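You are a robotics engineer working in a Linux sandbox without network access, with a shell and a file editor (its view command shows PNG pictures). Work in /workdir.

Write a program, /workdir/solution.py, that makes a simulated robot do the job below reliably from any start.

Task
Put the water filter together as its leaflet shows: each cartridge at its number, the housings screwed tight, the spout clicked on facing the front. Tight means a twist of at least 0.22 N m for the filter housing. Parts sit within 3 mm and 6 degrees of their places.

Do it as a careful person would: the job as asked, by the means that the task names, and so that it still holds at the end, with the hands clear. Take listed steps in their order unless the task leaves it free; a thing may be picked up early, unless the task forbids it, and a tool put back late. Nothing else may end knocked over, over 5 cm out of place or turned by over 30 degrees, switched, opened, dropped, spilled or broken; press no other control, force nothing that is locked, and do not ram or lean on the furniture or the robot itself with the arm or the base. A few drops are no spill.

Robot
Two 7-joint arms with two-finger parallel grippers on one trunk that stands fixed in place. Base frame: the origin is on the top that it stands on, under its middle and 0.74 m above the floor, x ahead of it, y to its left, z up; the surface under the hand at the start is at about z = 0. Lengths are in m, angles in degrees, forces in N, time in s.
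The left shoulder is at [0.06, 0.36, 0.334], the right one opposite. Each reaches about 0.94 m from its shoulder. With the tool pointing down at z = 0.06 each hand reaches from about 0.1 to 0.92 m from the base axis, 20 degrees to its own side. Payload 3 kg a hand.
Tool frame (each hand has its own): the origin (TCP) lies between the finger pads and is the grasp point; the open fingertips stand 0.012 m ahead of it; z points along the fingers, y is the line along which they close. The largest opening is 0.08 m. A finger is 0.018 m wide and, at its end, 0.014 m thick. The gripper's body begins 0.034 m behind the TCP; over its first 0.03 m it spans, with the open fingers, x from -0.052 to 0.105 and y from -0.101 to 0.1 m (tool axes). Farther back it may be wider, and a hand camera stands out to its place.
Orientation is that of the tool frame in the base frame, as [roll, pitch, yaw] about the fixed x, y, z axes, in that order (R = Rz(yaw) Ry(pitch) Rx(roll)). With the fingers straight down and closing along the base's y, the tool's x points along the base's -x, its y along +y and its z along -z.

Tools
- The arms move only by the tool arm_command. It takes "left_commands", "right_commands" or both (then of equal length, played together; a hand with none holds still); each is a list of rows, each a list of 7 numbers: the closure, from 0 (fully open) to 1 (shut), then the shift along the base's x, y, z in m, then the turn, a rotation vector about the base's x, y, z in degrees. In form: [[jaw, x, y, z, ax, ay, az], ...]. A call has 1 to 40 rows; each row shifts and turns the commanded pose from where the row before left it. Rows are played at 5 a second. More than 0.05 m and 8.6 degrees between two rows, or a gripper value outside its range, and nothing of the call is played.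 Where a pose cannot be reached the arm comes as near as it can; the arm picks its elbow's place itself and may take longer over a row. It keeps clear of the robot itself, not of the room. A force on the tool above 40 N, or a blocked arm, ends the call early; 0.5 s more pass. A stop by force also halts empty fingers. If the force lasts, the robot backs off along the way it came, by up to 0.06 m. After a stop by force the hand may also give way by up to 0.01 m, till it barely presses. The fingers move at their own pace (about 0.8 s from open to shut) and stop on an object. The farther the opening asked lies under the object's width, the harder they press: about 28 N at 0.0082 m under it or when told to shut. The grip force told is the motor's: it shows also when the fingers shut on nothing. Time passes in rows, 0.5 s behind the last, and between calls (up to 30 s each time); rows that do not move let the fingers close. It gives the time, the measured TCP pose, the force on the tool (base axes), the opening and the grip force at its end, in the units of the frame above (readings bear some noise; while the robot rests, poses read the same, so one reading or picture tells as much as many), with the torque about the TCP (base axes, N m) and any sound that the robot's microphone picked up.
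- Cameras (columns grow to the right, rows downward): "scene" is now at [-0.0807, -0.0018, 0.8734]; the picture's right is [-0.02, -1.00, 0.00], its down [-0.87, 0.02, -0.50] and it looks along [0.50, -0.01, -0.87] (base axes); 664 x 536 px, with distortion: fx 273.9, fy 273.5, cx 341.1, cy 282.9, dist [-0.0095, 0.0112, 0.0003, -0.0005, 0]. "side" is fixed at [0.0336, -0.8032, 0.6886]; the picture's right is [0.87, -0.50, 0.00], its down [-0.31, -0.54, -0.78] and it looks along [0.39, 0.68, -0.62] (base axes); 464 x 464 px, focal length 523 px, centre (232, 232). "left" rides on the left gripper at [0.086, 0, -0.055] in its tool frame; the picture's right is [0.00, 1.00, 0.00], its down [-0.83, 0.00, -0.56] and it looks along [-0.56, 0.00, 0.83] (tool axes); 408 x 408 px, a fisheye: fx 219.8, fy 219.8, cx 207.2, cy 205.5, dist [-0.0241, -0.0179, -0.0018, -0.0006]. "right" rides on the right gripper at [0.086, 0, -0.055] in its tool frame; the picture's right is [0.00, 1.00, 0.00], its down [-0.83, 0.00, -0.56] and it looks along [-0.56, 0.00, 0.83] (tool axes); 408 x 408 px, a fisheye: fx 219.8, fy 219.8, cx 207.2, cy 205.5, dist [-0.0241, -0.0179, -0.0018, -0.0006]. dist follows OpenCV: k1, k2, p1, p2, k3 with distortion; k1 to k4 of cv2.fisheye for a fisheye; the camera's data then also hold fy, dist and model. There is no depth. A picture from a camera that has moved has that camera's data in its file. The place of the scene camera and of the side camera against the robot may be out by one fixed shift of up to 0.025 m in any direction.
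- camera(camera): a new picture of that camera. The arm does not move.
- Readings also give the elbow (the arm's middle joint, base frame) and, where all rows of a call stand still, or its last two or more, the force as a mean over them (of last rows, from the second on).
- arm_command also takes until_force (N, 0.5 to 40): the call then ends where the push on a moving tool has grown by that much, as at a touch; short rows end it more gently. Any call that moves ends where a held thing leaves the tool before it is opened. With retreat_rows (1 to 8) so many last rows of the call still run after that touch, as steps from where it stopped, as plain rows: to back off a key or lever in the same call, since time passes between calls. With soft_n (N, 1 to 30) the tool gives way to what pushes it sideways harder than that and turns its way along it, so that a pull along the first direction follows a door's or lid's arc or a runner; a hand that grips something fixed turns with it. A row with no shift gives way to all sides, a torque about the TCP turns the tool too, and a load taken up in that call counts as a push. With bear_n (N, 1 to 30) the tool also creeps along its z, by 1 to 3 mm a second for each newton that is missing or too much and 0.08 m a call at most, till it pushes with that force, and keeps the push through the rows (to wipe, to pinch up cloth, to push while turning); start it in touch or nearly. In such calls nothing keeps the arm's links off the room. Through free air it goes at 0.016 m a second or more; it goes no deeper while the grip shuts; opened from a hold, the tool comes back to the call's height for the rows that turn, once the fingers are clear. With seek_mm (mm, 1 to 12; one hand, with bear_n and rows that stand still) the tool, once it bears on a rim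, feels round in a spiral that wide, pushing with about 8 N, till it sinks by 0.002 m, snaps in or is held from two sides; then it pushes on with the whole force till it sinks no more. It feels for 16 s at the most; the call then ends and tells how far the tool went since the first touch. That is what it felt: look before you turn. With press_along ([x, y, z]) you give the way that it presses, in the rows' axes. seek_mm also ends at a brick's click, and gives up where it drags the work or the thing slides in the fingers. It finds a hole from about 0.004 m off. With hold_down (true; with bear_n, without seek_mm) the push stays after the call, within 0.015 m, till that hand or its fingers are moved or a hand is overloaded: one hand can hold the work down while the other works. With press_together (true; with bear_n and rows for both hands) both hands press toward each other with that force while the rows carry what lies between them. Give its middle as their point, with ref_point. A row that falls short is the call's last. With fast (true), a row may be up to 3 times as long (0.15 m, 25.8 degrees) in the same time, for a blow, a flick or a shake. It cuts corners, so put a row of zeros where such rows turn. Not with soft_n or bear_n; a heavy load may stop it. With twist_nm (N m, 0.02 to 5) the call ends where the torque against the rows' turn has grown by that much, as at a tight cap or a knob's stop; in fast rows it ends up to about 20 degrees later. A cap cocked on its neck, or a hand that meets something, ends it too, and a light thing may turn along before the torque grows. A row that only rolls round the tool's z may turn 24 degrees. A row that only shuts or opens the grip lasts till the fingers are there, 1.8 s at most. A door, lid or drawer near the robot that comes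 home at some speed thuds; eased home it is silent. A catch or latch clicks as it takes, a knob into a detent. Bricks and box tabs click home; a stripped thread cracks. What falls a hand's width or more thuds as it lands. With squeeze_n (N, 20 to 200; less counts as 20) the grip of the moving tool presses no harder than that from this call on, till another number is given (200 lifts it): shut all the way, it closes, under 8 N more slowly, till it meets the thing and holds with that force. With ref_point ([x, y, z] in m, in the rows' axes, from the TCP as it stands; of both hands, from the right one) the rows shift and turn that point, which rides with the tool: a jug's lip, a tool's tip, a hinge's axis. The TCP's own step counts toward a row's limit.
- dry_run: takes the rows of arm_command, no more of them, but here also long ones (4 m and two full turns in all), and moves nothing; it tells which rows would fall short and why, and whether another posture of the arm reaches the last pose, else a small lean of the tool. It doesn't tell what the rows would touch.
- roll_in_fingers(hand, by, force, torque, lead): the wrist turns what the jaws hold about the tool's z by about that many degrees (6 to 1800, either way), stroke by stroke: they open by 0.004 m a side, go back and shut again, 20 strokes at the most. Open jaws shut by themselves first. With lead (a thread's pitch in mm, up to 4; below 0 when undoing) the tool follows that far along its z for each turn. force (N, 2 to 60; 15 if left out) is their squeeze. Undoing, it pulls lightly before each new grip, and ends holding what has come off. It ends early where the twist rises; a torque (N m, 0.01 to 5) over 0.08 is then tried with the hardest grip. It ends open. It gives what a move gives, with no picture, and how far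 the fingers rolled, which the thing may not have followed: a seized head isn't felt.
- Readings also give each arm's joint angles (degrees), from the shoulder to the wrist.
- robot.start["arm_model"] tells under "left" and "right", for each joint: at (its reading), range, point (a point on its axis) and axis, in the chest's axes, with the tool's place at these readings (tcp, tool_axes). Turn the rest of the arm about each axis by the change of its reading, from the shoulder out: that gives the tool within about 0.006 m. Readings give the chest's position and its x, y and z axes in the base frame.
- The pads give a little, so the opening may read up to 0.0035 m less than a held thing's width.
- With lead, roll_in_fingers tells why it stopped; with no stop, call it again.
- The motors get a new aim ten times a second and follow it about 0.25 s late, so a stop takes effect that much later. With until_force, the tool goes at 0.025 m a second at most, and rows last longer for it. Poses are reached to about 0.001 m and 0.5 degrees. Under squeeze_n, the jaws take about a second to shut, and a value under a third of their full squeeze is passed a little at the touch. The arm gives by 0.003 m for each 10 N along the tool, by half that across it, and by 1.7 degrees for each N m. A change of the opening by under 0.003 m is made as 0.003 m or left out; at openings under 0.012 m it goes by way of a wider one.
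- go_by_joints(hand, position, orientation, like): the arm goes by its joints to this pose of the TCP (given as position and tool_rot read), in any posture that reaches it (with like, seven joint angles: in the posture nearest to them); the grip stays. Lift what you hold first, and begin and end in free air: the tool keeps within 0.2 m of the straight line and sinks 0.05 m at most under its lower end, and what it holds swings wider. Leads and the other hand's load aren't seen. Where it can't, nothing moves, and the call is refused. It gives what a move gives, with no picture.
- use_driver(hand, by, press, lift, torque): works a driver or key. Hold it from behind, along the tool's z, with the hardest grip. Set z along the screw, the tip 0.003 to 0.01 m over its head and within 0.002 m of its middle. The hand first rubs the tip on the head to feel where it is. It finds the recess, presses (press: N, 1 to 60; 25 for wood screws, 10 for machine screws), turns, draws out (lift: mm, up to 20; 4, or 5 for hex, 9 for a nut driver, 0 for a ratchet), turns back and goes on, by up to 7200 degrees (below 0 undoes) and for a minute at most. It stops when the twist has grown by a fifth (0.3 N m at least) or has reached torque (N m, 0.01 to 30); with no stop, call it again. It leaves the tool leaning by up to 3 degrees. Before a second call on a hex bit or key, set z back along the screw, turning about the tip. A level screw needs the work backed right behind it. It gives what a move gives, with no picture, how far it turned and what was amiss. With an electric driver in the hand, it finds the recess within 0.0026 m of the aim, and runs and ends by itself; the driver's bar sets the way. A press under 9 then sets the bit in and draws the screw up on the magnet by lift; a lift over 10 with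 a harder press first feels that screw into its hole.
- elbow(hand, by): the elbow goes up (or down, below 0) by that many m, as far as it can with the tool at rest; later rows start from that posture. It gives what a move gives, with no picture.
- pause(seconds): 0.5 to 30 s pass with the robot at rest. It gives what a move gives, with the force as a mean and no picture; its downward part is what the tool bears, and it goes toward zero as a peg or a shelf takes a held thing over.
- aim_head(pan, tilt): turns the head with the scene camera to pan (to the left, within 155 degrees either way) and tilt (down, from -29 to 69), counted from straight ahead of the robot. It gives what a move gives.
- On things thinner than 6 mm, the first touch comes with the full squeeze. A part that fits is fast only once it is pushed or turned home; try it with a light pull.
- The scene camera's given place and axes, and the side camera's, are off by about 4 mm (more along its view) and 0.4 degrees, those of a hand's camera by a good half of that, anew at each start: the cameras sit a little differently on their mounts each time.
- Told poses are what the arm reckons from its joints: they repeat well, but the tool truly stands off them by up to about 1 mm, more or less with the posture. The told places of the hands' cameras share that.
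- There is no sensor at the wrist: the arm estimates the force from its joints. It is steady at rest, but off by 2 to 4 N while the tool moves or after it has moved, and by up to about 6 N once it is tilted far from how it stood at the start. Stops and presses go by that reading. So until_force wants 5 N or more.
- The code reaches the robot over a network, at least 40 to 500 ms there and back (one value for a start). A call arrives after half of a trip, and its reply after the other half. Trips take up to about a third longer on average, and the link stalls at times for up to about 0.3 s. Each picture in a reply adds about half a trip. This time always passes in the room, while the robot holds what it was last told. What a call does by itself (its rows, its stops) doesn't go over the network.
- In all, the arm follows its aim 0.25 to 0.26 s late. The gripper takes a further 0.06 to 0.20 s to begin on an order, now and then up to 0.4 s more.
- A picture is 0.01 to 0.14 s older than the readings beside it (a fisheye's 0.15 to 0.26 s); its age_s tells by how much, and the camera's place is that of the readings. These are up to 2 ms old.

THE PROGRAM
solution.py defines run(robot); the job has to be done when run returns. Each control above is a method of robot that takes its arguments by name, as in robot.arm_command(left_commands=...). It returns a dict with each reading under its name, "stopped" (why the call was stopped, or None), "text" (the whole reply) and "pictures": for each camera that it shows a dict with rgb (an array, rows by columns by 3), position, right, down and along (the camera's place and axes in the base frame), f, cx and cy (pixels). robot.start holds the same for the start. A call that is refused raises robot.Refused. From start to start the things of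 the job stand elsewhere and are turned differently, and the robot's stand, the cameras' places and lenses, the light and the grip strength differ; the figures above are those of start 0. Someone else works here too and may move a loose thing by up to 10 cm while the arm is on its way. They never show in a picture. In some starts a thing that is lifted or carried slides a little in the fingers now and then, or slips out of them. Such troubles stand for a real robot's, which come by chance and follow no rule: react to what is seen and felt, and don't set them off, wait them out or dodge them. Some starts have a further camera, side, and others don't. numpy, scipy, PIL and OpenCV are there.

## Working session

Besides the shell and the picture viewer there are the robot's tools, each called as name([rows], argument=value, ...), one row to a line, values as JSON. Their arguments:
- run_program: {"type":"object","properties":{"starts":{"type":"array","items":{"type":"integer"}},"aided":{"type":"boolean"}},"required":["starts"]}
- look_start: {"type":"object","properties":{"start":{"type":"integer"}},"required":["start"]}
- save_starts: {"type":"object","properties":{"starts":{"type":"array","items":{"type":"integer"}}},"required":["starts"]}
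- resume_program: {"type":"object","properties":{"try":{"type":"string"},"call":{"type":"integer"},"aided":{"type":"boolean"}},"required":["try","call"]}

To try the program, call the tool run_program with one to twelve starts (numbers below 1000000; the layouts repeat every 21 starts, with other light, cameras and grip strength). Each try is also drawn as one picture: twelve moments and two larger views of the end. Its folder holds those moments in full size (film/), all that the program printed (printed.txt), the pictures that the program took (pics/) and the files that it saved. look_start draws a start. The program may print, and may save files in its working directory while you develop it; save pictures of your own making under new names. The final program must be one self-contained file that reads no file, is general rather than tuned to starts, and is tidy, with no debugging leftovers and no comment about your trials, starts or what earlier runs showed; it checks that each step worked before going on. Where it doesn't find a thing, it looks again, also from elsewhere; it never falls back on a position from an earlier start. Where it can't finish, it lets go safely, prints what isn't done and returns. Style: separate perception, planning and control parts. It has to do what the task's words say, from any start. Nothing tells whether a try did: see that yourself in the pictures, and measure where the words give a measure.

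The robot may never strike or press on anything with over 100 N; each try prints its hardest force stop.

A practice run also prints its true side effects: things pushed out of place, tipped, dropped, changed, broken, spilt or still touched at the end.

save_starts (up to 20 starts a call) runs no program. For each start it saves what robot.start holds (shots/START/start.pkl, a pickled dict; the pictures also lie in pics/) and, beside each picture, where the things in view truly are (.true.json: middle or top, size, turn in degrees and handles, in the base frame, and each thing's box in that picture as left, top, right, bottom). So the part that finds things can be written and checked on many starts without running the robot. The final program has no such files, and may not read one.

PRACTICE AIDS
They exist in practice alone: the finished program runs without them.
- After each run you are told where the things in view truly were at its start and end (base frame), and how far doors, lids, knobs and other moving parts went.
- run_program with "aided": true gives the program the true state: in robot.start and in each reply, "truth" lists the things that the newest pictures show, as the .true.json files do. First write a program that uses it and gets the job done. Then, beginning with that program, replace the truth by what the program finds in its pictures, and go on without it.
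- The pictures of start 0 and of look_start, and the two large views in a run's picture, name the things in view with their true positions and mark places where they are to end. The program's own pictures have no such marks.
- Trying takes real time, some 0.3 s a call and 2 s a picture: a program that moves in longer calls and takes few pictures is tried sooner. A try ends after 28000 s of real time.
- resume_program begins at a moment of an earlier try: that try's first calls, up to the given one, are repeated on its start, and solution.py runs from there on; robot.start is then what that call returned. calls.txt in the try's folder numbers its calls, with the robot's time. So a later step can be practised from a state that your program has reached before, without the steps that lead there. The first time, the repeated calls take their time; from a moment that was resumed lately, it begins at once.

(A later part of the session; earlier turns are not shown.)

```bash
cd /workdir && cat src/g_job.py src/c_robot.py
```

```text
# ======================================================================================
# The job
# ======================================================================================

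ATTEMPTS = 10
PUSH = 32
TIGHT, SCREW_PACE = 0.45, 6
MOST_TURN = 1500
HEIGHT_TOLERANCE, PLACE_TOLERANCE = 0.0018, 0.003


class Assembly:
    """Fills the seats one after the other, in the leaflet's order."""

    def __init__(self, robot):
        self.crew = Crew(robot)
        self.scene, self.planner = self.crew.scene, self.crew.planner
        self.done, self.in_doubt = [], True

    def carry_out(self):
        for hand in self.crew.hands.values():
            hand.glide(shift(0, 0, max(0.38 - hand.pose[2, 3], 0)) @ hand.pose, BRISK)
        for seat in SEATS:
            self.complete(seat)
            self.done.append(seat)

    def complete(self, seat):
        self.planner.barred.clear()
        for attempt in range(1, ATTEMPTS + 1):
            try:
                if self.in_doubt:
                    self.crew.survey()
                    self.in_doubt = False
                if seat not in self.scene.filled:
                    self.bring(seat)
                self.secure(seat)
                return
            except Setback as setback:
                print(f"{seat.name}: {setback}")
                dropped = self.crew.recover(setback)
                self.in_doubt |= dropped or isinstance(setback, Lost) or attempt % 3 == 0
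                if not isinstance(setback, Barred):
                    self.planner.barred.clear()
        raise Setback(f"{seat.name} could not be fitted")

    def bring(self, seat):
        """Gets a part onto its seat, by way of the table where one grip does not serve or a neighbour is in the way."""
        crew = self.crew
        for _ in range(5):
            if not crew.hand.load:
                crew.pick_up(self.planner.next_pick(seat))
            reach, seated = self.planner.next_place(crew.hand.name, seat)
            if seated:
                return self.insert(seat, reach)
            crew.set_down(reach)
        raise Setback("the part could not be got into a grip that serves")

    def insert(self, seat, reach):
        crew = self.crew
        crew.begin(reach)
        hand, crew.link.sounds = crew.hand, ""
        for clearance in (0.02, 0.0005 if seat.kind is RING else 0.004):
            view = crew.look()
            crew.check_load(view)
            self.scene.track_base(view, crew.held())
            above = hand.tool_for(shift(0, 0, seat.entry + clearance) @ self.scene.place_of(seat))
            hand.glide(above, STEADY if clearance > 0.01 else 0.005)
        hand.settle(above, hand.load.pose[:3, 3], 0.0005, tries=12)
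        if seat.kind is RING:
            crew.drop_ring()
        else:
            self.lower(seat)
            hand.let_go(grip_opening(seat.kind))
        self.scene.filled.append(seat)
        hand.withdraw()

    def lower(self, seat):
        """Lowers the held part until it bears, feeling round where it catches on a rim, and pushes it home."""
        hand = self.crew.hand
        rest = self.scene.place_of(seat)[2, 3] + THREAD_LENGTH * (seat.kind is HOUSING)

        def height():
            return hand.carried.pose[2, 3] - rest

        for _ in range(3):
            if height() > seat.entry - 0.008:
                hand.feel_down(height() - seat.entry + 0.012, 9)
            if 0.012 < height() < seat.entry - 0.008:
                hand.feel_down(height() - 0.008, 12, 0.005)
            if height() < 0.012 and height() < seat.entry - 0.003:
                hand.feel_down(height() + 0.003, 9)
                break
            hand.wait(5, bear_n=12, seek_mm=4, press_along=[0, 0, -1])
        if not hand.grips(seat.kind):
            raise Setback("the part has left the fingers")
        if height() > min(0.012, seat.entry - 0.003):
            raise Setback("the part does not go on")
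        if seat.kind is not HOUSING:
            hand.feel_down(height() + 0.012, PUSH - 9)

    def inspect(self, seat):
        """The part on a seat, with its pose in the seat's frame."""
        crew, middle = self.crew, carry(self.scene.place_of(seat), seat.kind.middle)
        ahead = carry(inverse(crew.hand.pose), middle)
        if length(ahead[:2]) > 0.06 or not 0 < ahead[2] < 0.22:
            tools = [(shift(middle + 0.09 * Z) @ spin @ pointing_down(0), 0) for spin in SPINS]
            crew.begin(self.planner.best_of_both(bare_reaches(tools, FULL_OPENING, 0.05)))
        view = crew.look()
        self.scene.track_base(view)
        part = self.scene.inspect(seat, view)
        if not part:
            self.give_up(seat)
        return part

    def secure(self, seat):
        """Checks a part that has been let go on its seat, and works on it until it is home."""
        {RING: self.flatten, HOUSING: self.tighten, SPOUT: self.click_on}.get(seat.kind, self.press)(seat)

    def give_up(self, seat):
        self.scene.filled.remove(seat)
        raise Lost("the part is not on its seat")

    def flatten(self, seat):
        ring = self.inspect(seat)
        for attempt in range(5):
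            down = self.smooth(seat, ring, wipe=ring.lean > 14 and attempt % 3 < 2)
            ring = self.inspect(seat)
            if down and ring.lean < 4.5:
                return
        raise Setback("the ring does not lie flat")

    def smooth(self, seat, ring, wipe):
        """Pushes a cocked ring down with a finger on either side of the neck, one of them over its raised side.

        Where that side is caught on the neck's rim, the finger first wipes it outward. Tells whether both got down.
        """
        crew, place, wide = self.crew, self.scene.place_of(seat), 0.0455
        raised = heading(-(place @ ring.pose)[:2, 2])
        tools = [(shift(place[:3, 3] + 0.042 * Z) @ pointing_down(raised + 90 + half + off), 4 * abs(off))
                 for half in (0, 180) for off in (0, 15, -15, 30, -30)]
        crew.begin(self.planner.best_of_both(bare_reaches(tools, wide, 0.08)))
        hand, above = crew.hand, crew.reach.tool
        hand.open_to(0.036 if wipe else wide)
        hand.glide(above)
        hand.settle(above)
        if wipe:
            hand.feel_down(0.013, 6)
            hand.play([np.r_[-0.001 * Z, 0, 0, 0]])
            hand.open_to(wide)
        for stroke in range(8):
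            depth = hand.pose[2, 3] - place[2, 3] - 0.0185
            if depth < 0.0015:
                break
            twist = step_between(hand.pose, above @ turn(Z, 12 * (-1) ** stroke))[3:] @ hand.pose[:3, 2]
            hand.roll(twist, min(depth, 0.006), 5, until_force=14)
        hand.withdraw()
        return depth < 0.0015

    def gauge(self, seat, push):
        """By how much a part stands too high, felt with the shut fingertips; a high one is first pushed down."""
        crew, top = self.crew, carry(self.scene.place_of(seat), seat.kind.height * Z)
        hover = min(seat.entry, 0.016) + 0.004
        tools = [(shift(top + hover * Z) @ spin @ pointing_down(0) @ shift(0, 0, -PAD_TIP), 0) for spin in SPINS]
        reach = self.planner.best_of_both(bare_reaches(tools, 0.0, 0.03))
        crew.begin(reach)
        hand = crew.hand
        hand.open_to(0.0)
        hand.glide(reach.tool, 0.005, until_force=9)
        touched = hand.feel_down(hover + 0.005, 7)
        if touched and (push or hand.pose[2, 3] - PAD_TIP - top[2] > HEIGHT_TOLERANCE):
            hand.feel_down(0.03, 33)
        excess = hand.pose[2, 3] - PAD_TIP - top[2]
        hand.withdraw()
        if not touched or excess < -0.0035:
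            self.give_up(seat)
        return excess

    def press(self, seat):
        if self.gauge(seat, push=False) > PLACE_TOLERANCE:
            raise Setback("the part does not go home")

    def click_on(self, seat):
        if self.gauge(seat, push="snap" not in self.crew.link.sounds) > HEIGHT_TOLERANCE:
            raise Setback("the spout does not click on")
        if abs(heading(self.inspect(seat).pose[:2, 0])) > 6:
            raise Setback("the spout does not face the front")

    def tighten(self, seat):
        tight = self.screw(seat)
        if self.gauge(seat, push=False) > HEIGHT_TOLERANCE or not tight:
            raise Setback("the housing is not down and tight")

    def screw(self, seat):
        """Screws a housing down stroke by stroke, and tells whether it came to a stop that bore the twist in two grips."""
        crew, opening = self.crew, grip_width(HOUSING) + 0.011
        grip_point = carry(seat.pose, (HOUSING.height - 0.01) * Z)
        reach, stroke = self.planner.screwing(carry(self.scene.base.pose, grip_point), opening)
        crew.begin(reach)
        hand = crew.hand
        hand.open_to(opening)
        hand.glide(shift(0, 0, 0.035) @ reach.tool)
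        self.scene.track_base(crew.look())
        tool = frame(carry(self.scene.base.pose, grip_point), reach.tool[:3, :3])
        hand.glide(tool, 0.005, until_force=9)
        stroke, turned, stops = min(stroke, SCREW_PACE * (MOST_ROWS - 1)), 0, 0
        while turned < MOST_TURN:
            hand.settle(tool)
            hand.clamp(SQUEEZE)
            if not hand.grips(HOUSING):
                hand.open_to(opening)
                raise Setback("the fingers missed the housing")
            start = hand.pose, hand.joints
            stopped = hand.roll(stroke, THREAD_PITCH * stroke / 360, SCREW_PACE, twist_nm=TIGHT)
            rolled = hand.rolled_since(*start)
            hand.let_go(opening)
            turned, stops = turned + max(rolled, 45), (stops * (rolled < 20) + 1 if stopped else 0)
            if stops == 2:
                break
            hand.roll(-rolled, hand.pose[2, 3] - tool[2, 3])
        for tilt in (6, 9, 12):
            if not hand.play(hand.steps_to(shift(0, 0, 0.025) @ tool, CREEP), until_force=10):
                break
            hand.rock(tilt)
        hand.withdraw()
        return stops == 2

    def finish(self):
        """Puts down whatever is still held and clears the table of both arms."""
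        crew = self.crew
        for _ in range(3):
            try:
                if crew.hand.load:
                    crew.set_down(self.planner.next_place(crew.hand.name, None)[0])
                for name in (crew.hand.name,) + HANDS:
                    crew.park(name)
                return
            except Setback as setback:
                print(f"Clearing up: {setback}")
                crew.recover(setback)


def run(robot):
    assembly = Assembly(robot)
    try:
        assembly.carry_out()
    except Setback as setback:
        print(f"Stopped: {setback}")
    assembly.finish()
    left = [seat.name for seat in SEATS if seat not in assembly.done]
    print("Not done: " + ", ".join(left) if left else "The water filter is put together.")
# ======================================================================================
# Model of the robot
# ======================================================================================

def row_of_balls(start, end, radius, count):
    return np.c_[np.linspace(start, end, count), np.full(count, radius)]


HAND_BALLS = np.vstack(
    [row_of_balls((x, -0.09, -0.045), (x, 0.09, -0.045), 0.012, 11) for x in (-0.011, 0.011)]
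    + [row_of_balls((0, -0.076, -0.075), (0, 0.076, -0.075), 0.029, 7),
       row_of_balls((0, -0.06, -0.125), (0, 0.06, -0.125), 0.028, 2),
       row_of_balls((0.04, 0, -0.088), (0.075, 0, -0.075), 0.014, 3),
       row_of_balls((0.095, 0, -0.061), (0.095, 0, -0.061), 0.02, 1)]
    + [row_of_balls((-0.041, y, -0.054), (-0.041, y, -0.074), 0.013, 2) for y in (-0.008, 0.008)])
COARSE_HAND = np.vstack([row_of_balls((0, -0.076, -0.06), (0, 0.076, -0.06), 0.028, 5),
                         row_of_balls((0, -0.07, -0.105), (0, 0.07, -0.105), 0.03, 2),
                         [(-0.036, 0, -0.062, 0.022), (0.055, 0, -0.083, 0.018), (0.095, 0, -0.061, 0.02)]])
FINGER_BALLS = np.array([(x, y, z, 0.005) for x in (-0.0045, 0.0045)
                         for y, z in ((0.005, 0.007), (0.0115, 0.007), (0.005, -0.002), (0.014, -0.003),
                                      (0.007, -0.011), (0.019, -0.012), (0.025, -0.021), (0.014, -0.022))])
PEDESTAL = np.vstack([ring_of(12) * 0.073, ring_of(12) * 0.06 + 0.14 * Z, grid((-0.15,), (-0.05, 0.05), 0.09)]
                     + [grid((x,), (-y, y), z) for x, y in ((0.008, 0.094), (-0.008, 0.095), (-0.15, 0.07))
                        for z in (0, 0.014)])
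POST = [Drum(0.05, 0, 0.06), Block((-0.11, -0.028, 0.06), (0.075, 0.028, 0.115)),
        Rod((0, 0, 0.1), (-0.1, 0, 0.85), 0.018), Rod((-0.1, 0, 0.8), (-0.1, 0, 0.9), 0.09)]

STAND_BALLS = np.vstack([row_of_balls((0, 0, 0.02), (0, 0, 0.14), 0.075, 3), row_of_balls((-0.08, 0, 0.04), (-0.08, 0, 0.04), 0.09, 1)]
                        + [row_of_balls((0, y, 0.005), (-0.06, y, 0.005), 0.028, 3) for y in (-0.075, 0.075)])
POST_BALLS = np.vstack([row_of_balls((0, 0, 0.01), (0, 0, 0.05), 0.058, 2), row_of_balls((-0.1, 0, 0.1), (0.06, 0, 0.1), 0.035, 6),
                        row_of_balls((0, 0, 0.1), (-0.06, 0, 0.55), 0.025, 15)])


def finger_balls(gap):
    one = FINGER_BALLS + (0, gap / 2, 0, 0)
    return np.vstack([one, one * (1, -1, 1, 1)])


class Arm:
    """Kinematics of one arm, and its body as a set of balls."""

    def __init__(self, hand, start):
        model = start["arm_model"][hand]
        chest = frame(start["chest position"], np.transpose(start["chest axes"]))
        self.axis = unit(np.array(model["axis"]) @ chest[:3, :3].T)
        self.point = carry(chest, np.array(model["point"]))
        self.at = np.array(model["at"])
        self.low, self.high = np.transpose(model["range"])
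        self.tool = chest @ frame(model["tcp"], Rotation.from_matrix(np.transpose(model["tool_axes"])).as_matrix())
        self.roll_sense = np.sign(self.axis[6] @ self.tool[:3, 2])
        self.skew = np.cross(np.eye(3), self.axis[:, None])
        self.shoulder = self.point[1]
        self.pedestal = Hull(PEDESTAL + self.shoulder * (1, 1, 0))
        self.link_of_ball, self.balls = self._body()

    def _body(self):
        shoulder, elbow, wrist, side = self.point[1], self.point[3], self.point[4], self.axis
        upper = unit(self.point[2] - shoulder)
        fore = side[4] * np.sign(side[4] @ (wrist - elbow))
        tcp, along = self.tool[:3, 3], self.tool[:3, 2]
        body = [(0, shoulder - 0.075 * side[1], 0.056), (0, shoulder - 0.03 * side[1], 0.06),
                (0, shoulder - 0.06 * Z - 0.04 * side[1], 0.058), (0, shoulder - 0.12 * Z, 0.06),
                (0, shoulder - 0.17 * Z, 0.06),
                (1, shoulder + 0.03 * side[1], 0.058), (1, shoulder + 0.075 * side[1], 0.056),
                (1, shoulder + 0.06 * upper + 0.04 * side[1], 0.058), (1, shoulder + 0.12 * upper, 0.058),
                (1, shoulder + 0.17 * upper, 0.058),
                (2, shoulder + 0.22 * upper, 0.06), (2, shoulder + 0.26 * upper, 0.055),
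                (2, elbow + 0.02 * side[3], 0.055), (2, elbow + 0.06 * side[3], 0.053),
                (3, elbow - 0.02 * side[3], 0.055), (3, elbow - 0.06 * side[3], 0.053),
                (3, wrist - 0.33 * fore, 0.055), (3, wrist - 0.28 * fore, 0.057),
                (4, wrist - 0.22 * fore, 0.056), (4, wrist - 0.18 * fore + 0.04 * side[5], 0.046),
                (4, wrist - 0.125 * fore + 0.068 * side[5], 0.042), (4, wrist - 0.065 * fore + 0.078 * side[5], 0.044),
                (4, wrist + 0.03 * side[5], 0.052), (4, wrist + 0.08 * side[5], 0.05),
                (5, wrist - 0.008 * side[5], 0.052), (5, tcp - 0.245 * along, 0.047), (5, tcp - 0.2 * along, 0.047),
                (6, tcp - 0.165 * along, 0.046), (6, tcp - 0.135 * along, 0.046)]
        return np.array([b[0] for b in body]), np.array([[*b[1], b[2]] for b in body])

    def links(self, joints):
        angle = np.radians(np.atleast_2d(joints) - self.at)[..., None, None]
        rotation = np.eye(3) + np.sin(angle) * self.skew + (1 - np.cos(angle)) * (self.skew @ self.skew)
        links = np.zeros(rotation.shape[:2] + (4, 4))
        links[..., :3, :3], links[..., 3, 3] = rotation, 1
        links[..., :3, 3] = self.point - (rotation @ self.point[..., None])[..., 0]
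        for joint in range(1, 7):
            links[:, joint] = links[:, joint - 1] @ links[:, joint]
        return links

    def tool_poses(self, joints):
        return self.links(joints)[:, 6] @ self.tool

    def placed_balls(self, joints, tool_balls):
        """Middles (postures x balls x 3) and radii of the arm's balls, followed by those that ride on the tool."""
        links = self.links(joints)
        placed = [carry(links[:, link], self.balls[self.link_of_ball == link, :3]) for link in range(7)]
        placed.append(carry(links[:, 6] @ self.tool, tool_balls[:, :3]))
        return np.concatenate(placed, axis=1), np.r_[self.balls[:, 3], tool_balls[:, 3]]

    def solve(self, goals, joints, rounds=30, margin=5.0):
        """Postures that reach the goals by the least joint motion from the given ones, and which of them do."""
        solutions = np.array(np.atleast_2d(joints), float)
        goals = np.broadcast_to(goals, (len(solutions), 4, 4))
        low, high = self.low + margin, self.high - margin
        open_cases, misses = np.arange(len(solutions)), np.zeros(len(solutions))
        for _ in range(rounds):
            joints = solutions[open_cases]
            links = self.links(joints)
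            tool = links[:, 6] @ self.tool
            twist = rotation_vectors(goals[open_cases, :3, :3] @ tool[:, :3, :3].transpose(0, 2, 1))
            error = np.c_[goals[open_cases, :3, 3] - tool[:, :3, 3], 0.3 * twist]
            misses[open_cases] = size = np.linalg.norm(error, axis=1)
            axes = (links[..., :3, :3] @ self.axis[..., None])[..., 0]
            points = (links[..., :3, :3] @ self.point[..., None])[..., 0] + links[..., :3, 3]
            jacobian = np.concatenate([np.cross(axes, tool[:, None, :3, 3] - points), 0.3 * axes], -1)
            pull = (jacobian @ error[..., None])[..., 0]
            jacobian *= ~((joints <= low) & (pull < 0) | (joints >= high) & (pull > 0))[..., None]
            normal = jacobian.transpose(0, 2, 1) @ jacobian + (1e-5 + 0.05 * size ** 2)[:, None, None] * np.eye(6)
            change = np.degrees(jacobian @ np.linalg.solve(normal, error[..., None]))[..., 0]
            change *= np.minimum(1, 25 / (np.abs(change).max(1, keepdims=True) + 1e-9))
            solutions[open_cases] = np.clip(joints + change, low, high)
            open_cases = open_cases[size > 3e-4]
            if not len(open_cases):
                break
        return solutions, misses < 1e-3
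```

```bash
cd /workdir && cat src/d_perception.py
```

```text
# ======================================================================================
# Perception
# ======================================================================================

LENS_LIMIT, FAR = 1.02, 1.5
WORK_AREA = Block((-0.1, -0.76, -0.01), (0.8, 0.72, 0.01))
TABLE_AROUND_BASE = Block((-0.4, -0.67, -0.01), (0.43, 0.62, 0.01))
# Hue and saturation of each colour in the plane of (red - green, green - blue), and the width in hue.
HUES = {"red": (10, 0.15, 0.33, 22), "orange": (55, 0.36, 0.48, 22), "wood": (42, 0.08, 0.2, 20),
        "green": (140, 0.15, 0.35, 30), "blue": (-130, 0.2, 0.4, 30), "glass": (-130, 0.05, 0.15, 35)}
# The saturations between which a pale colour fades out.
PALE = {"white": (0.25, 0.15), "black": (0.25, 0.15), "steel": (0.25, 0.15), "wood": (0.56, 0.44)}
CELL = 0.004
LEAST_MERIT, SURE_MERIT = 0.15, 0.25
CAMERA_SPREAD = (0.003, 0.003, 0.004, 0.4, 0.4, 0.4)
ON_TABLE = (0.03, 0.03, 1e-5, 1e-3, 1e-3, 30.0)
AT_REST = (0.005, 0.005, 1e-5, 1e-3, 1e-3, 10.0)
BASE_AT_REST = (0.002, 0.002, 1e-5, 1e-3, 1e-3, 0.5)
ON_SEAT = (0.0007, 0.0007, 0.005, 5.0, 5.0, 10.0)
IN_HAND = (0.002, 0.0003, 0.002, 0.3, 2.0, 10.0)
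RING_IN_HAND = (0.002, 0.0001, 1e-5, 4.0, 4.0, 0.1)
SLIDES = [np.eye(4), shift(0, 0, -0.005), shift(0.005, 0, 0), shift(-0.005, 0, 0), turn(Y, 8), turn(Y, -8)]
RING_SLIDES = [np.eye(4), shift(0.005, 0, 0), shift(-0.005, 0, 0), turn(Y, 12), turn(Y, -12), turn(X, 12), turn(X, -12)]
SEARCH_ORDER = [HOUSING, CAP, RING, CARTRIDGES[1], CARTRIDGES[2], CARTRIDGES[0], SPOUT]


def on_table(spots, known):
    """Which spots of the table's plane lie on the table; the first of the known things is the base."""
    x, y, _ = TABLE_AROUND_BASE.middle + (known[0].pose[:3, 3] if known else WORK_AREA.middle)
    return (np.abs(spots[..., 0] - x) < TABLE_AROUND_BASE.half[0]) & (np.abs(spots[..., 1] - y) < TABLE_AROUND_BASE.half[1])


class Camera:
    """A fisheye on a hand. Its error against the told place is a shift and a rotation vector."""

    def __init__(self, picture):
        self.focal, self.centre = np.array([picture["f"], picture["fy"]]), np.array([picture["cx"], picture["cy"]])
        self.bend = np.poly1d([value for k in picture["dist"][3::-1] for value in (k, 0)] + [1, 0])
        self.error = np.zeros(6)
        rows, columns = picture["rgb"].shape[:2]
        offsets = (np.dstack(np.meshgrid(np.arange(columns), np.arange(rows))) - self.centre) / self.focal
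        angles = np.linspace(0, 1.35, 100)
        angle = np.interp(length(offsets), self.bend(angles), angles)[..., None]
        self.rays = np.dstack([unit(offsets) * np.sin(angle), np.cos(angle)]).astype(np.float32)
        self.lit = length(offsets) < LENS_LIMIT

    def project(self, points):
        aside = np.hypot(points[..., 0], points[..., 1]) + 1e-9
        radius = self.bend(np.minimum(np.arctan2(aside, points[..., 2]), 1.35))
        return self.centre + self.focal * points[..., :2] * (radius / aside)[..., None]


class View:
    """A picture, scaled so that the bare table is of value 1, and which of its pixels the robot hides."""

    def __init__(self, picture, camera, robot_balls, things):
        self.camera = camera
        self.told = frame(picture["position"], Rotation.from_matrix(
            np.transpose([picture["right"], picture["down"], picture["along"]])).as_matrix())
        self.range = self.range_up_to(robot_balls) * camera.lit
        self.open = self.range >= FAR
        rays = camera.rays @ self.pose[:3, :3].T
        self.ground = self.pose[:3, 3] + rays * self.pose[2, 3] / np.maximum(-rays[..., 2:], 1e-3)
        self.rgb = self.balanced(picture["rgb"].astype(np.float32) + 2, things)
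        self.shares = {}

    @property
    def pose(self):
        return self.told @ shift(self.camera.error[:3]) @ turn(self.camera.error[3:])

    def project(self, points):
        return self.camera.project(carry(inverse(self.pose), points))

    @staticmethod
    def sample(image, pixels):
        flat = pixels.reshape(-1, pixels.shape[-2], 2).astype(np.float32)
        values = cv2.remap(image.astype(np.float32, copy=False), flat, None, cv2.INTER_LINEAR)
        return values.reshape(pixels.shape[:-1] + image.shape[2:])

    def range_up_to(self, balls):
        """For each pixel, how far the line of sight runs before it meets one of the balls."""
        middles = carry(inverse(self.pose), balls[:, :3])
        ahead = (middles[:, 2] > -balls[:, 3]) & (length(middles) > balls[:, 3] + 0.02)
        middles, radii = middles[ahead].astype(np.float32), balls[ahead, 3].astype(np.float32)
        met = self.camera.rays[::2, ::2] @ unit(middles).T > np.cos(np.arcsin(radii / length(middles)) + 0.02)
        coarse = np.where(met, length(middles) - radii / 2, FAR).min(-1)
        return cv2.resize(coarse, self.camera.lit.shape[::-1], interpolation=cv2.INTER_NEAREST)

    def shows(self, points, others):
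        """Which of the points neither the robot nor one of the other things hides."""
        ways = self.pose[:3, 3] - points
        shown = self.sample(self.range, self.project(points)) > length(ways)
        rays = points + unit(ways) * np.minimum(np.linspace(0.005, 0.16, 24)[:, None], length(ways))[..., None]
        for other in others:
            if shown.any() and length(points - other.middle).min() < 0.2 + other.kind.radius:
                shown[shown] = other.distance(rays[:, shown]).min(0) > 0.0015
        return shown

    def covered(self, things, margin=3):
        mask = np.zeros(self.open.shape, np.uint8)
        for thing in things:
            corners = cv2.convexHull(self.project(carry(thing.pose, thing.kind.skin)).round().astype(np.int32))
            cv2.fillConvexPoly(mask, corners, 1)
            cv2.polylines(mask, [corners], True, 1, 2 * margin)
        return mask > 0

    def balanced(self, rgb, things):
        small = np.s_[1::4, 1::4]
        bare = on_table(self.ground[small], things) & (self.open & ~self.covered(things))[small]
        colours = cv2.blur(rgb, (4, 4))[small]
        table = typical = np.median(colours[bare if bare.sum() > 100 else self.open[small]], axis=0)
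        for tolerance in (0.35, 0.25, 0.2):
            ratio = np.log(colours / table)
            plain = (bare & (np.abs(ratio.mean(-1)) < tolerance) & (np.ptp(ratio, axis=-1) < 0.15))[..., None]
            sums = cv2.GaussianBlur(np.dstack([colours * plain, plain]).astype(np.float32), (0, 0), 7)
            table = (sums[..., :3] + 0.02 * typical) / (sums[..., 3:] + 0.02)
        return rgb / cv2.resize(table.astype(np.float32), rgb.shape[1::-1])

    def share(self, colour):
        """For each pixel, from 0 to 1, how much it looks like that colour."""
        if colour not in self.shares:
            rgb = cv2.GaussianBlur(self.rgb, (0, 0), 0.7)
            red, green, blue = np.moveaxis(rgb / np.maximum(rgb.max(-1, keepdims=True), 0.5), -1, 0)
            saturation, brightness = np.hypot(red - green, green - blue), rgb.mean(-1)
            if colour in HUES:
                hue, faint, full, width = HUES[colour]
                off = (np.degrees(np.arctan2(green - blue, red - green)) - hue + 180) % 360 - 180
                share = ramp(saturation, faint, full) * np.exp(-(off / width) ** 4)
            elif colour == "steel":
                disc = cv2.getStructuringElement(cv2.MORPH_ELLIPSE, (5, 5))
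                contrast = ramp(cv2.morphologyEx(np.log(brightness), cv2.MORPH_GRADIENT, disc), 0.12, 0.4)
                sheen = np.maximum(ramp(cv2.blur(red - blue, (3, 3)), 0.02, 0.06), ramp(brightness, 1.15, 1.4))
                share = (contrast + sheen) / 2
            else:
                share = ramp(brightness, *((1.05, 1.5) if colour == "white" else (0.75, 0.5)))
            self.shares[colour] = share * ramp(saturation, *PALE[colour]) if colour in PALE else share
        return self.shares[colour]

    def evidence(self, colour, known):
        """The share of a colour and a mask of the pixels that known things cannot account for, as two channels."""
        alike = [thing for thing in known if colour in PALE or thing.kind is LEAFLET
                 or thing.kind is not BASE and any(colour == shown for shown, _, _ in thing.kind.colours)]
        usable = self.open & on_table(self.ground, known) if colour in PALE else self.open | (self.share(colour) > 0.5)
        usable &= ~self.covered(alike)
        return np.dstack([self.share(colour) * usable, usable]).astype(np.float32)


def colour_score(thing, views, known):
    """How well the colours at a thing's place bear it out, and how much of it is in sight of the best view."""
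    score, weights, sight = 0.0, 1e-6, np.zeros(len(views))
    for colour, points, weight in thing.kind.colours:
        placed = carry(thing.pose, points)
        found = np.array([view.shows(placed, known) @ view.sample(view.evidence(colour, known), view.project(placed))
                          for view in views]) / len(placed)
        score += weight * found[:, 0].sum()
        weights += max(weight, 0) * found[:, 1].sum()
        sight += max(weight, 0) * found[:, 1]
    return score / weights, sight.max() / thing.kind.weight


def visible_edges(thing, view, others):
    """Points on the edges that a thing shows in a view, with their tangents, outward directions and tones."""
    edges, eye = thing.kind.edges, carry(inverse(thing.pose), view.pose[:3, 3])
    sight, tangents, radii = edges["point"] - eye, edges["tangent"], edges["radius"][:, None]
    square = sight - tangents * np.sum(sight * tangents, axis=1, keepdims=True)
    sine = np.minimum(radii / (length(square)[:, None] + 1e-9), 1)
    outward = unit(np.cross(sight, tangents)) * edges["side"][:, None]
    points = edges["point"] + radii * (outward * np.sqrt(1 - sine ** 2) - unit(square) * sine)
    sight, depths = unit(points - eye), np.geomspace(0.002, 0.11, 12)[:, None, None]
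    beside = points + 0.0008 * outward
    free = nearest_surface(thing.kind.solids, beside - sight * depths[3:]).min(0) > -0.0003
    alone = nearest_surface(thing.kind.solids, beside + sight * np.vstack([depths, 0 * depths[:1]])).min(0) > 0
    shown = free & (alone | ~edges["silhouette"]) & (sine[:, 0] < 0.9)
    points = carry(thing.pose, points)
    if shown.any():
        shown[shown] = view.shows(points[shown], others)
    turned = thing.pose[:3, :3].T
    return points[shown], tangents[shown] @ turned, outward[shown] @ turned, edges["tone"][shown]


def edge_offsets(view, pixels, normals, tones, reach):
    """How far along its normal each edge lies from where it was expected, in pixels, and how clear it is."""
    offsets = np.arange(-round(2 * reach) - 4, round(2 * reach) + 5) / 2
    sideways = normals[:, ::-1] * (1, -1)
    spots = pixels[:, None] + normals[:, None] * offsets[:, None]
    colours = np.mean([view.sample(view.rgb, spots + sideways[:, None] * side) for side in (-1, 0, 1)], axis=0)
    changes = (colours[:, :-2] - colours[:, 2:]) / (0.4 + 0.6 * colours[:, 1:-1].mean(-1, keepdims=True))
    changes = cv2.GaussianBlur(changes, (5, 1), 1.0)
    either_way = np.hypot(changes.mean(-1), 1.5 * (changes[..., 0] - changes[..., 2]))
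    falls = np.where(tones.any(1)[:, None], np.einsum("nkc,nc->nk", changes, tones), either_way)
    before, here, after, offsets = falls[:, :-2], falls[:, 1:-1], falls[:, 2:], offsets[2:-2]
    peaks = np.where((here >= before) & (here > after), np.sqrt(ramp(here, 0.015, 0.3)), 0)
    best = np.arange(len(pixels)), np.argmax(peaks * np.exp(-0.7 * (offsets / reach) ** 2), axis=1)
    between = 0.5 * (before - after)[best] / np.minimum((before - 2 * here + after)[best], -1e-9)
    return offsets[best[1]] + 0.5 * np.clip(between, -1, 1), ramp(peaks[best], 0.1, 0.55)


def fit(thing, views, others, spread, doubt=0.005, pivot=None, camera=None):
    """Moves a thing until its edges match the pictures, and tells the share of them that do.

    `spread` is how freely it may shift along and turn about the pivot's axes, `doubt` how far off it may be at first.
    With `camera`, that camera's error is adjusted as well.
    """
    thing, start, moved, support = Thing(thing.kind, thing.pose), thing.pose, np.zeros(6), 0.0
    pivot = shift(thing.middle) if pivot is None else pivot
    axes, stiffness = pivot[:3, :3], 1 / np.r_[spread, CAMERA_SPREAD] ** 2
    for narrowing in (1, 1, 0.7, 0.5, 0.35, 0.25, 0.15, 0.1):
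        rows, misses, weights = [], [], []
        for view in views:
            points, tangents, outward, tones = visible_edges(thing, view, others)
            if not len(points):
                continue
            pixels, eye = view.project(points), view.pose
            slopes = np.stack([view.project(points + 1e-5 * axis) - pixels for axis in np.eye(3)], -1) / 1e-5
            normals = unit(np.einsum("npx,nx->np", slopes, tangents))[:, ::-1] * (1, -1)
            pulls = np.einsum("np,npx->nx", normals, slopes)
            signs = np.sign(np.sum(pulls * outward, axis=1, keepdims=True))
            normals, pulls = normals * signs, pulls * signs
            reach = np.clip(narrowing * doubt * np.median(length(pulls)), 1.8, 16)
            offsets, clarity = edge_offsets(view, pixels, normals, tones, reach)
            of_thing = [pulls @ axes, np.radians(np.cross(points - carry(pivot, moved[:3]), pulls) @ axes)]
            of_camera = np.c_[-pulls @ eye[:3, :3], -np.radians(np.cross(points - eye[:3, 3], pulls) @ eye[:3, :3])]
            rows.append(np.hstack(of_thing + [of_camera * (view.camera is camera)]))
            misses.append(offsets)
            weights.append(np.c_[clarity, np.full(len(points), reach)])
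        if not rows:
            break
        rows, misses, (clarity, reach) = np.vstack(rows), np.concatenate(misses), np.vstack(weights).T
        so_far, change = np.r_[moved, camera.error if camera else np.zeros(6)], np.zeros(12)
        for scale in (0.8, 0.5, 0.35):
            trust = clarity / (1 + ((misses - rows @ change) / (scale * reach)) ** 2) ** 2
            change = np.linalg.solve(rows.T @ (rows * trust[:, None]) + np.diag(stiffness),
                                     rows.T @ (trust * misses) - stiffness * so_far)
        moved += change[:6]
        thing.pose = pivot @ shift(moved[:3]) @ turn(moved[3:]) @ inverse(pivot) @ start
        if camera:
            camera.error = camera.error + change[6:]
        support = np.sum(clarity * np.exp(-((misses - rows @ change) / 1.2) ** 2)) / max(len(misses), 24)
    return thing, support


class Sweep:
    """Searches a part of the table for things, by the colours that the views show at their would-be places."""

    def __init__(self, views, middle=None, radius=None):
        low, high = WORK_AREA.middle - WORK_AREA.half, WORK_AREA.middle + WORK_AREA.half
        if middle is not None:
            low, high = np.maximum(low, middle - radius - 0.07), np.minimum(high, middle + radius + 0.07)
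        self.views, self.pixels = views, {}
        self.spots = np.stack(np.meshgrid(*(np.arange(low[i], high[i], CELL) for i in (0, 1)), [0.0], indexing="ij"), -1)[:, :, 0]
        self.wanted = np.ones(self.spots.shape[:2], bool) if middle is None else length((self.spots - middle)[..., :2]) < radius

    def layer(self, level, evidence):
        """The evidence of all views together on one level plane."""
        if level not in self.pixels:
            self.pixels[level] = [view.project(self.spots + level * CELL * Z).astype(np.float32) for view in self.views]
        return sum(view.sample(image, pixels) for view, image, pixels in zip(self.views, evidence, self.pixels[level]))

    def scores(self, kind, stances, known):
        """For each stance and spot, how well the colours agree with a thing of that kind there."""
        evidence = {colour: [view.evidence(colour, known) for view in self.views] for colour, _, _ in kind.colours}
        layers, maps, (rows, columns), margin = {}, [], self.wanted.shape, 65
        for stance in stances:
            found, seen = np.zeros((2, rows, columns), np.float32)
            for colour, points, weight in kind.colours:
                for i, j, level in np.round(carry(stance, points) / CELL).astype(int) + (margin, margin, 0):
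                    if (colour, level) not in layers:
                        layers[colour, level] = np.pad(np.moveaxis(self.layer(level, evidence[colour]), -1, 0),
                                                       ((0, 0), (margin, margin), (margin, margin)))
                    window = layers[colour, level][:, i:i + rows, j:j + columns] / len(points)
                    found += weight * window[0]
                    seen += max(weight, 0) * window[1]
            maps.append(found / np.maximum(seen, 0.7 * kind.weight * np.sqrt(len(self.views))))
        return np.array(maps)

    def guesses(self, kind, stances, known, count):
        """The likeliest poses of a thing of that kind, no two of them alike."""
        scores = self.scores(kind, stances, known) * (self.wanted & on_table(self.spots, known))
        for index in np.argsort(-scores.max(0), axis=None)[:400]:
            i, j = np.unravel_index(index, self.wanted.shape)
            best = np.argmax(scores[:, i, j])
            if scores[best, i, j] > 0.15:
                guess = Thing(kind, shift(self.spots[i, j]) @ stances[best])
                scores[:, max(i - 3, 0):i + 4, max(j - 3, 0):j + 4] = 0
                if is_possible(guess, known):
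                    yield guess
                    count -= 1
            if not count:
                return

    def find(self, kind, known, expected=None):
        """The thing of that kind that the views bear out best, or None. An expected one is given some preference."""
        count = 4 if kind.colours[0][0] in PALE else 2
        guesses = [guess for stances in stances_of(kind) for guess in self.guesses(kind, stances, known, count)]
        guesses += [twin for guess in guesses for twin in reversed_twins(guess)]
        found = [judged(guess, self.views, known, ON_TABLE, 0.008) for guess in guesses]
        if best_of(found):
            found += [judged(guess, self.views, known, ON_TABLE, 0.004) for guess in nudged(best_of(found))]
        if expected:
            merit, thing = judged(expected, self.views, known, ON_TABLE, 0.004)
            found.append((1.5 * merit, thing))
        return best_of(found)


def stances_of(kind):
    """Groups of poses, with the middle over the origin, in which a thing may rest."""
    def spun(pose, yaws):
        return [turn(Z, yaw) @ pose for yaw in yaws]

    if kind is RING:
        return [[shift(0, 0, floor)] for floor in (REST_TOP, 0, DECK)]
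    if kind is CAP:
        return [[np.eye(4)], [shift(0, 0, DECK)]]
    if kind in (BASE, LEAFLET):
        return [spun(np.eye(4), range(-30, 31, 3))]
    if kind is REST:
        return [spun(np.eye(4), range(-90, 90, 4))]
    if kind is SPOUT:
        return [spun(pose, range(0, 360, 12)) for pose in [np.eye(4)] + LYING_SPOUTS]
    return [[np.eye(4)], spun(kind.lying, range(0, 360, 12))]


def reversed_twins(thing):
    """A lying housing looks much the same from either end."""
    if thing.kind is HOUSING and thing.lean > 45:
        return [Thing(HOUSING, shift(thing.middle) @ turn(Z, 180) @ shift(-thing.middle) @ thing.pose)]
    return []


def nudged(thing):
    """Other starts for a fit, which may otherwise hang on a highlight or a shadow."""
    return [Thing(thing.kind, shift(0.005 * spoke) @ thing.pose) for spoke in ring_of(4)]


def is_possible(thing, known):
    """Whether a thing would be clear of the known ones, with something to rest on."""
    points = carry(thing.pose, thing.kind.colours[0][1])
    if thing.kind is not LEAFLET and nearest_surface(known + POST, points).min() < -0.003:
        return False
    return thing.floor < 0.01 or any(thing.rests_on(other) for other in known if other.kind in (BASE, REST))


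def judged(guess, views, known, spread, doubt, pivot=None):
    """The merit of a guess once it is fitted, from 0 to 1, and the fitted thing.

    Colour helps to search the table for a grey thing but says little from close by; there its edges count twice.
    """
    thing, support = fit(guess, views, known, spread, doubt, pivot)
    if spread is not ON_TABLE and thing.kind.colours[0][0] in PALE:
        return support ** 2, thing
    score, sight = colour_score(thing, views, known)
    return max(score, 0) * support * ramp(sight, 0.1, 0.4), thing


def best_of(judgements, least=LEAST_MERIT):
    merit, thing = max(judgements, key=lambda pair: pair[0], default=(0.0, None))
    return thing if merit > least else None


def find_in_hand(load, tool, view):
    """A held part's pose in the tool's frame, as the hand's own camera shows it, or None."""
    if load.kind is RING:
        slides, spread, pivot = RING_SLIDES, RING_IN_HAND, tool @ shift(load.middle * (1, 0, 1))
    else:
        foot, axis = load.pose[:3, 3], unit(load.pose[:3, 2] * (1, 0, 1))
        slides, spread = SLIDES + ([] if load.kind.symmetric else [turn(Z, 10), turn(Z, -10)]), IN_HAND
        pivot = tool @ frame(foot - axis * (foot @ axis), np.c_[np.cross(Y, axis), Y, axis])
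    found = [judged(Thing(load.kind, pivot @ slide @ inverse(pivot) @ tool @ load.pose), [view], [], spread, 0.003, pivot)
             for slide in slides]
    thing = best_of(found + [(1.3 * found[0][0], found[0][1])])
    return thing and Thing(load.kind, inverse(tool) @ thing.pose)


def is_in_hand(load, tool, view):
    """Whether the hand's own camera shows a part just there in the tool's frame."""
    return judged(Thing(load.kind, tool @ load.pose), [view], [], ON_SEAT[:2] + (0.001, 2.0, 2.0, 1.0), 0.002)[0] > 0.4


class Scene:
    """What stands on the table, as far as the pictures have shown it."""

    def __init__(self):
        self.base, self.fixtures, self.loose, self.filled = None, [], [], []

    def place_of(self, seat):
        return self.base.pose @ seat.pose

    def mounted(self, but=None):
        return [Thing(seat.kind, self.place_of(seat)) for seat in self.filled if seat is not but]

    def things(self, but=None):
        if not self.base:
            return []
        return [thing for thing in [self.base] + self.fixtures + self.loose if thing is not but] + self.mounted(but)

    def find_fixtures(self, views):
        sweep = Sweep(views)
        base = sweep.find(BASE, [], self.base)
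        leaflet = base and sweep.find(LEAFLET, [base])
        if not leaflet:
            raise Lost("the base and its leaflet were not seen")
        self.base, self.fixtures = base, [leaflet]

    def calibrate(self, camera, views):
        """Finds how a camera sits on its hand, from views of the base from several sides."""
        for doubt in (0.008, 0.003):
            self.base, _ = fit(self.base, views, self.mounted(), ON_TABLE, doubt, camera=camera)

    def find_parts(self, views, held):
        """Looks for all parts that are neither mounted nor held; the colourful ones first, since they are the surest."""
        self.find_fixtures(views)
        sweep, self.loose = Sweep(views), []
        self.fixtures += filter(None, [sweep.find(REST, self.things())])
        wanted = [seat.kind for seat in SEATS if seat not in self.filled]
        for kind in held:
            wanted.remove(kind)
        for kind in sorted(wanted, key=SEARCH_ORDER.index):
            self.loose += filter(None, [sweep.find(kind, self.things())])

    def track(self, part, view):
        """Brings a loose part's pose up to date, and forgets the part if it is nowhere near."""
        others = self.things(but=part)
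        found = (best_of([judged(guess, [view], others, AT_REST, 0.004) for guess in [part] + nudged(part)], SURE_MERIT)
                 or Sweep([view], part.middle, 0.13).find(part.kind, others, part))
        if not found:
            self.loose.remove(part)
            raise Lost(f"the {part.kind.name} is no longer where it was")
        part.pose = found.pose

    def track_neighbours(self, middle, view, held=()):
        """Follows the loose parts around a place if they have plainly left their spots."""
        for part in self.loose:
            others = self.things(but=part) + list(held)
            if length(part.middle - middle) < 0.25:
                score, sight = colour_score(part, [view], others)
                if sight > 0.6 and score < 0.15:
                    found = Sweep([view], part.middle, 0.13).find(part.kind, others, part)
                    part.pose = found.pose if found else part.pose

    def track_base(self, view, held=()):
        base, support = fit(self.base, [view], self.things(but=self.base) + list(held), BASE_AT_REST, 0.003)
        if support < 0.35:
            raise Lost("the base is not where it was")
        self.base = base

    def inspect(self, seat, view):
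        """The part on a seat, with its pose in the seat's frame, or None if there is none."""
        place = self.place_of(seat)
        guesses = [Thing(seat.kind, place @ stance) for stance in stances_on(seat)]
        thing = best_of([judged(guess, [view], self.things(but=seat), ON_SEAT, 0.003) for guess in guesses])
        return thing and Thing(seat.kind, inverse(place) @ thing.pose)


def stances_on(seat):
    """Poses, in a seat's frame, in which a part may have come to rest on it."""
    if seat.kind is RING:
        cocked = shift(0, 0, 0.0095) @ turn(Y, 20) @ shift(-RING.middle)
        return [np.eye(4), shift(0, 0, NECK_TOP - DECK)] + [turn(Z, yaw) @ cocked for yaw in range(0, 360, 45)]
    return [shift(0, 0, height) @ turn(Z, yaw) for height in (0, 0.006, 0.012) for yaw in (0, 8, -8)]
```

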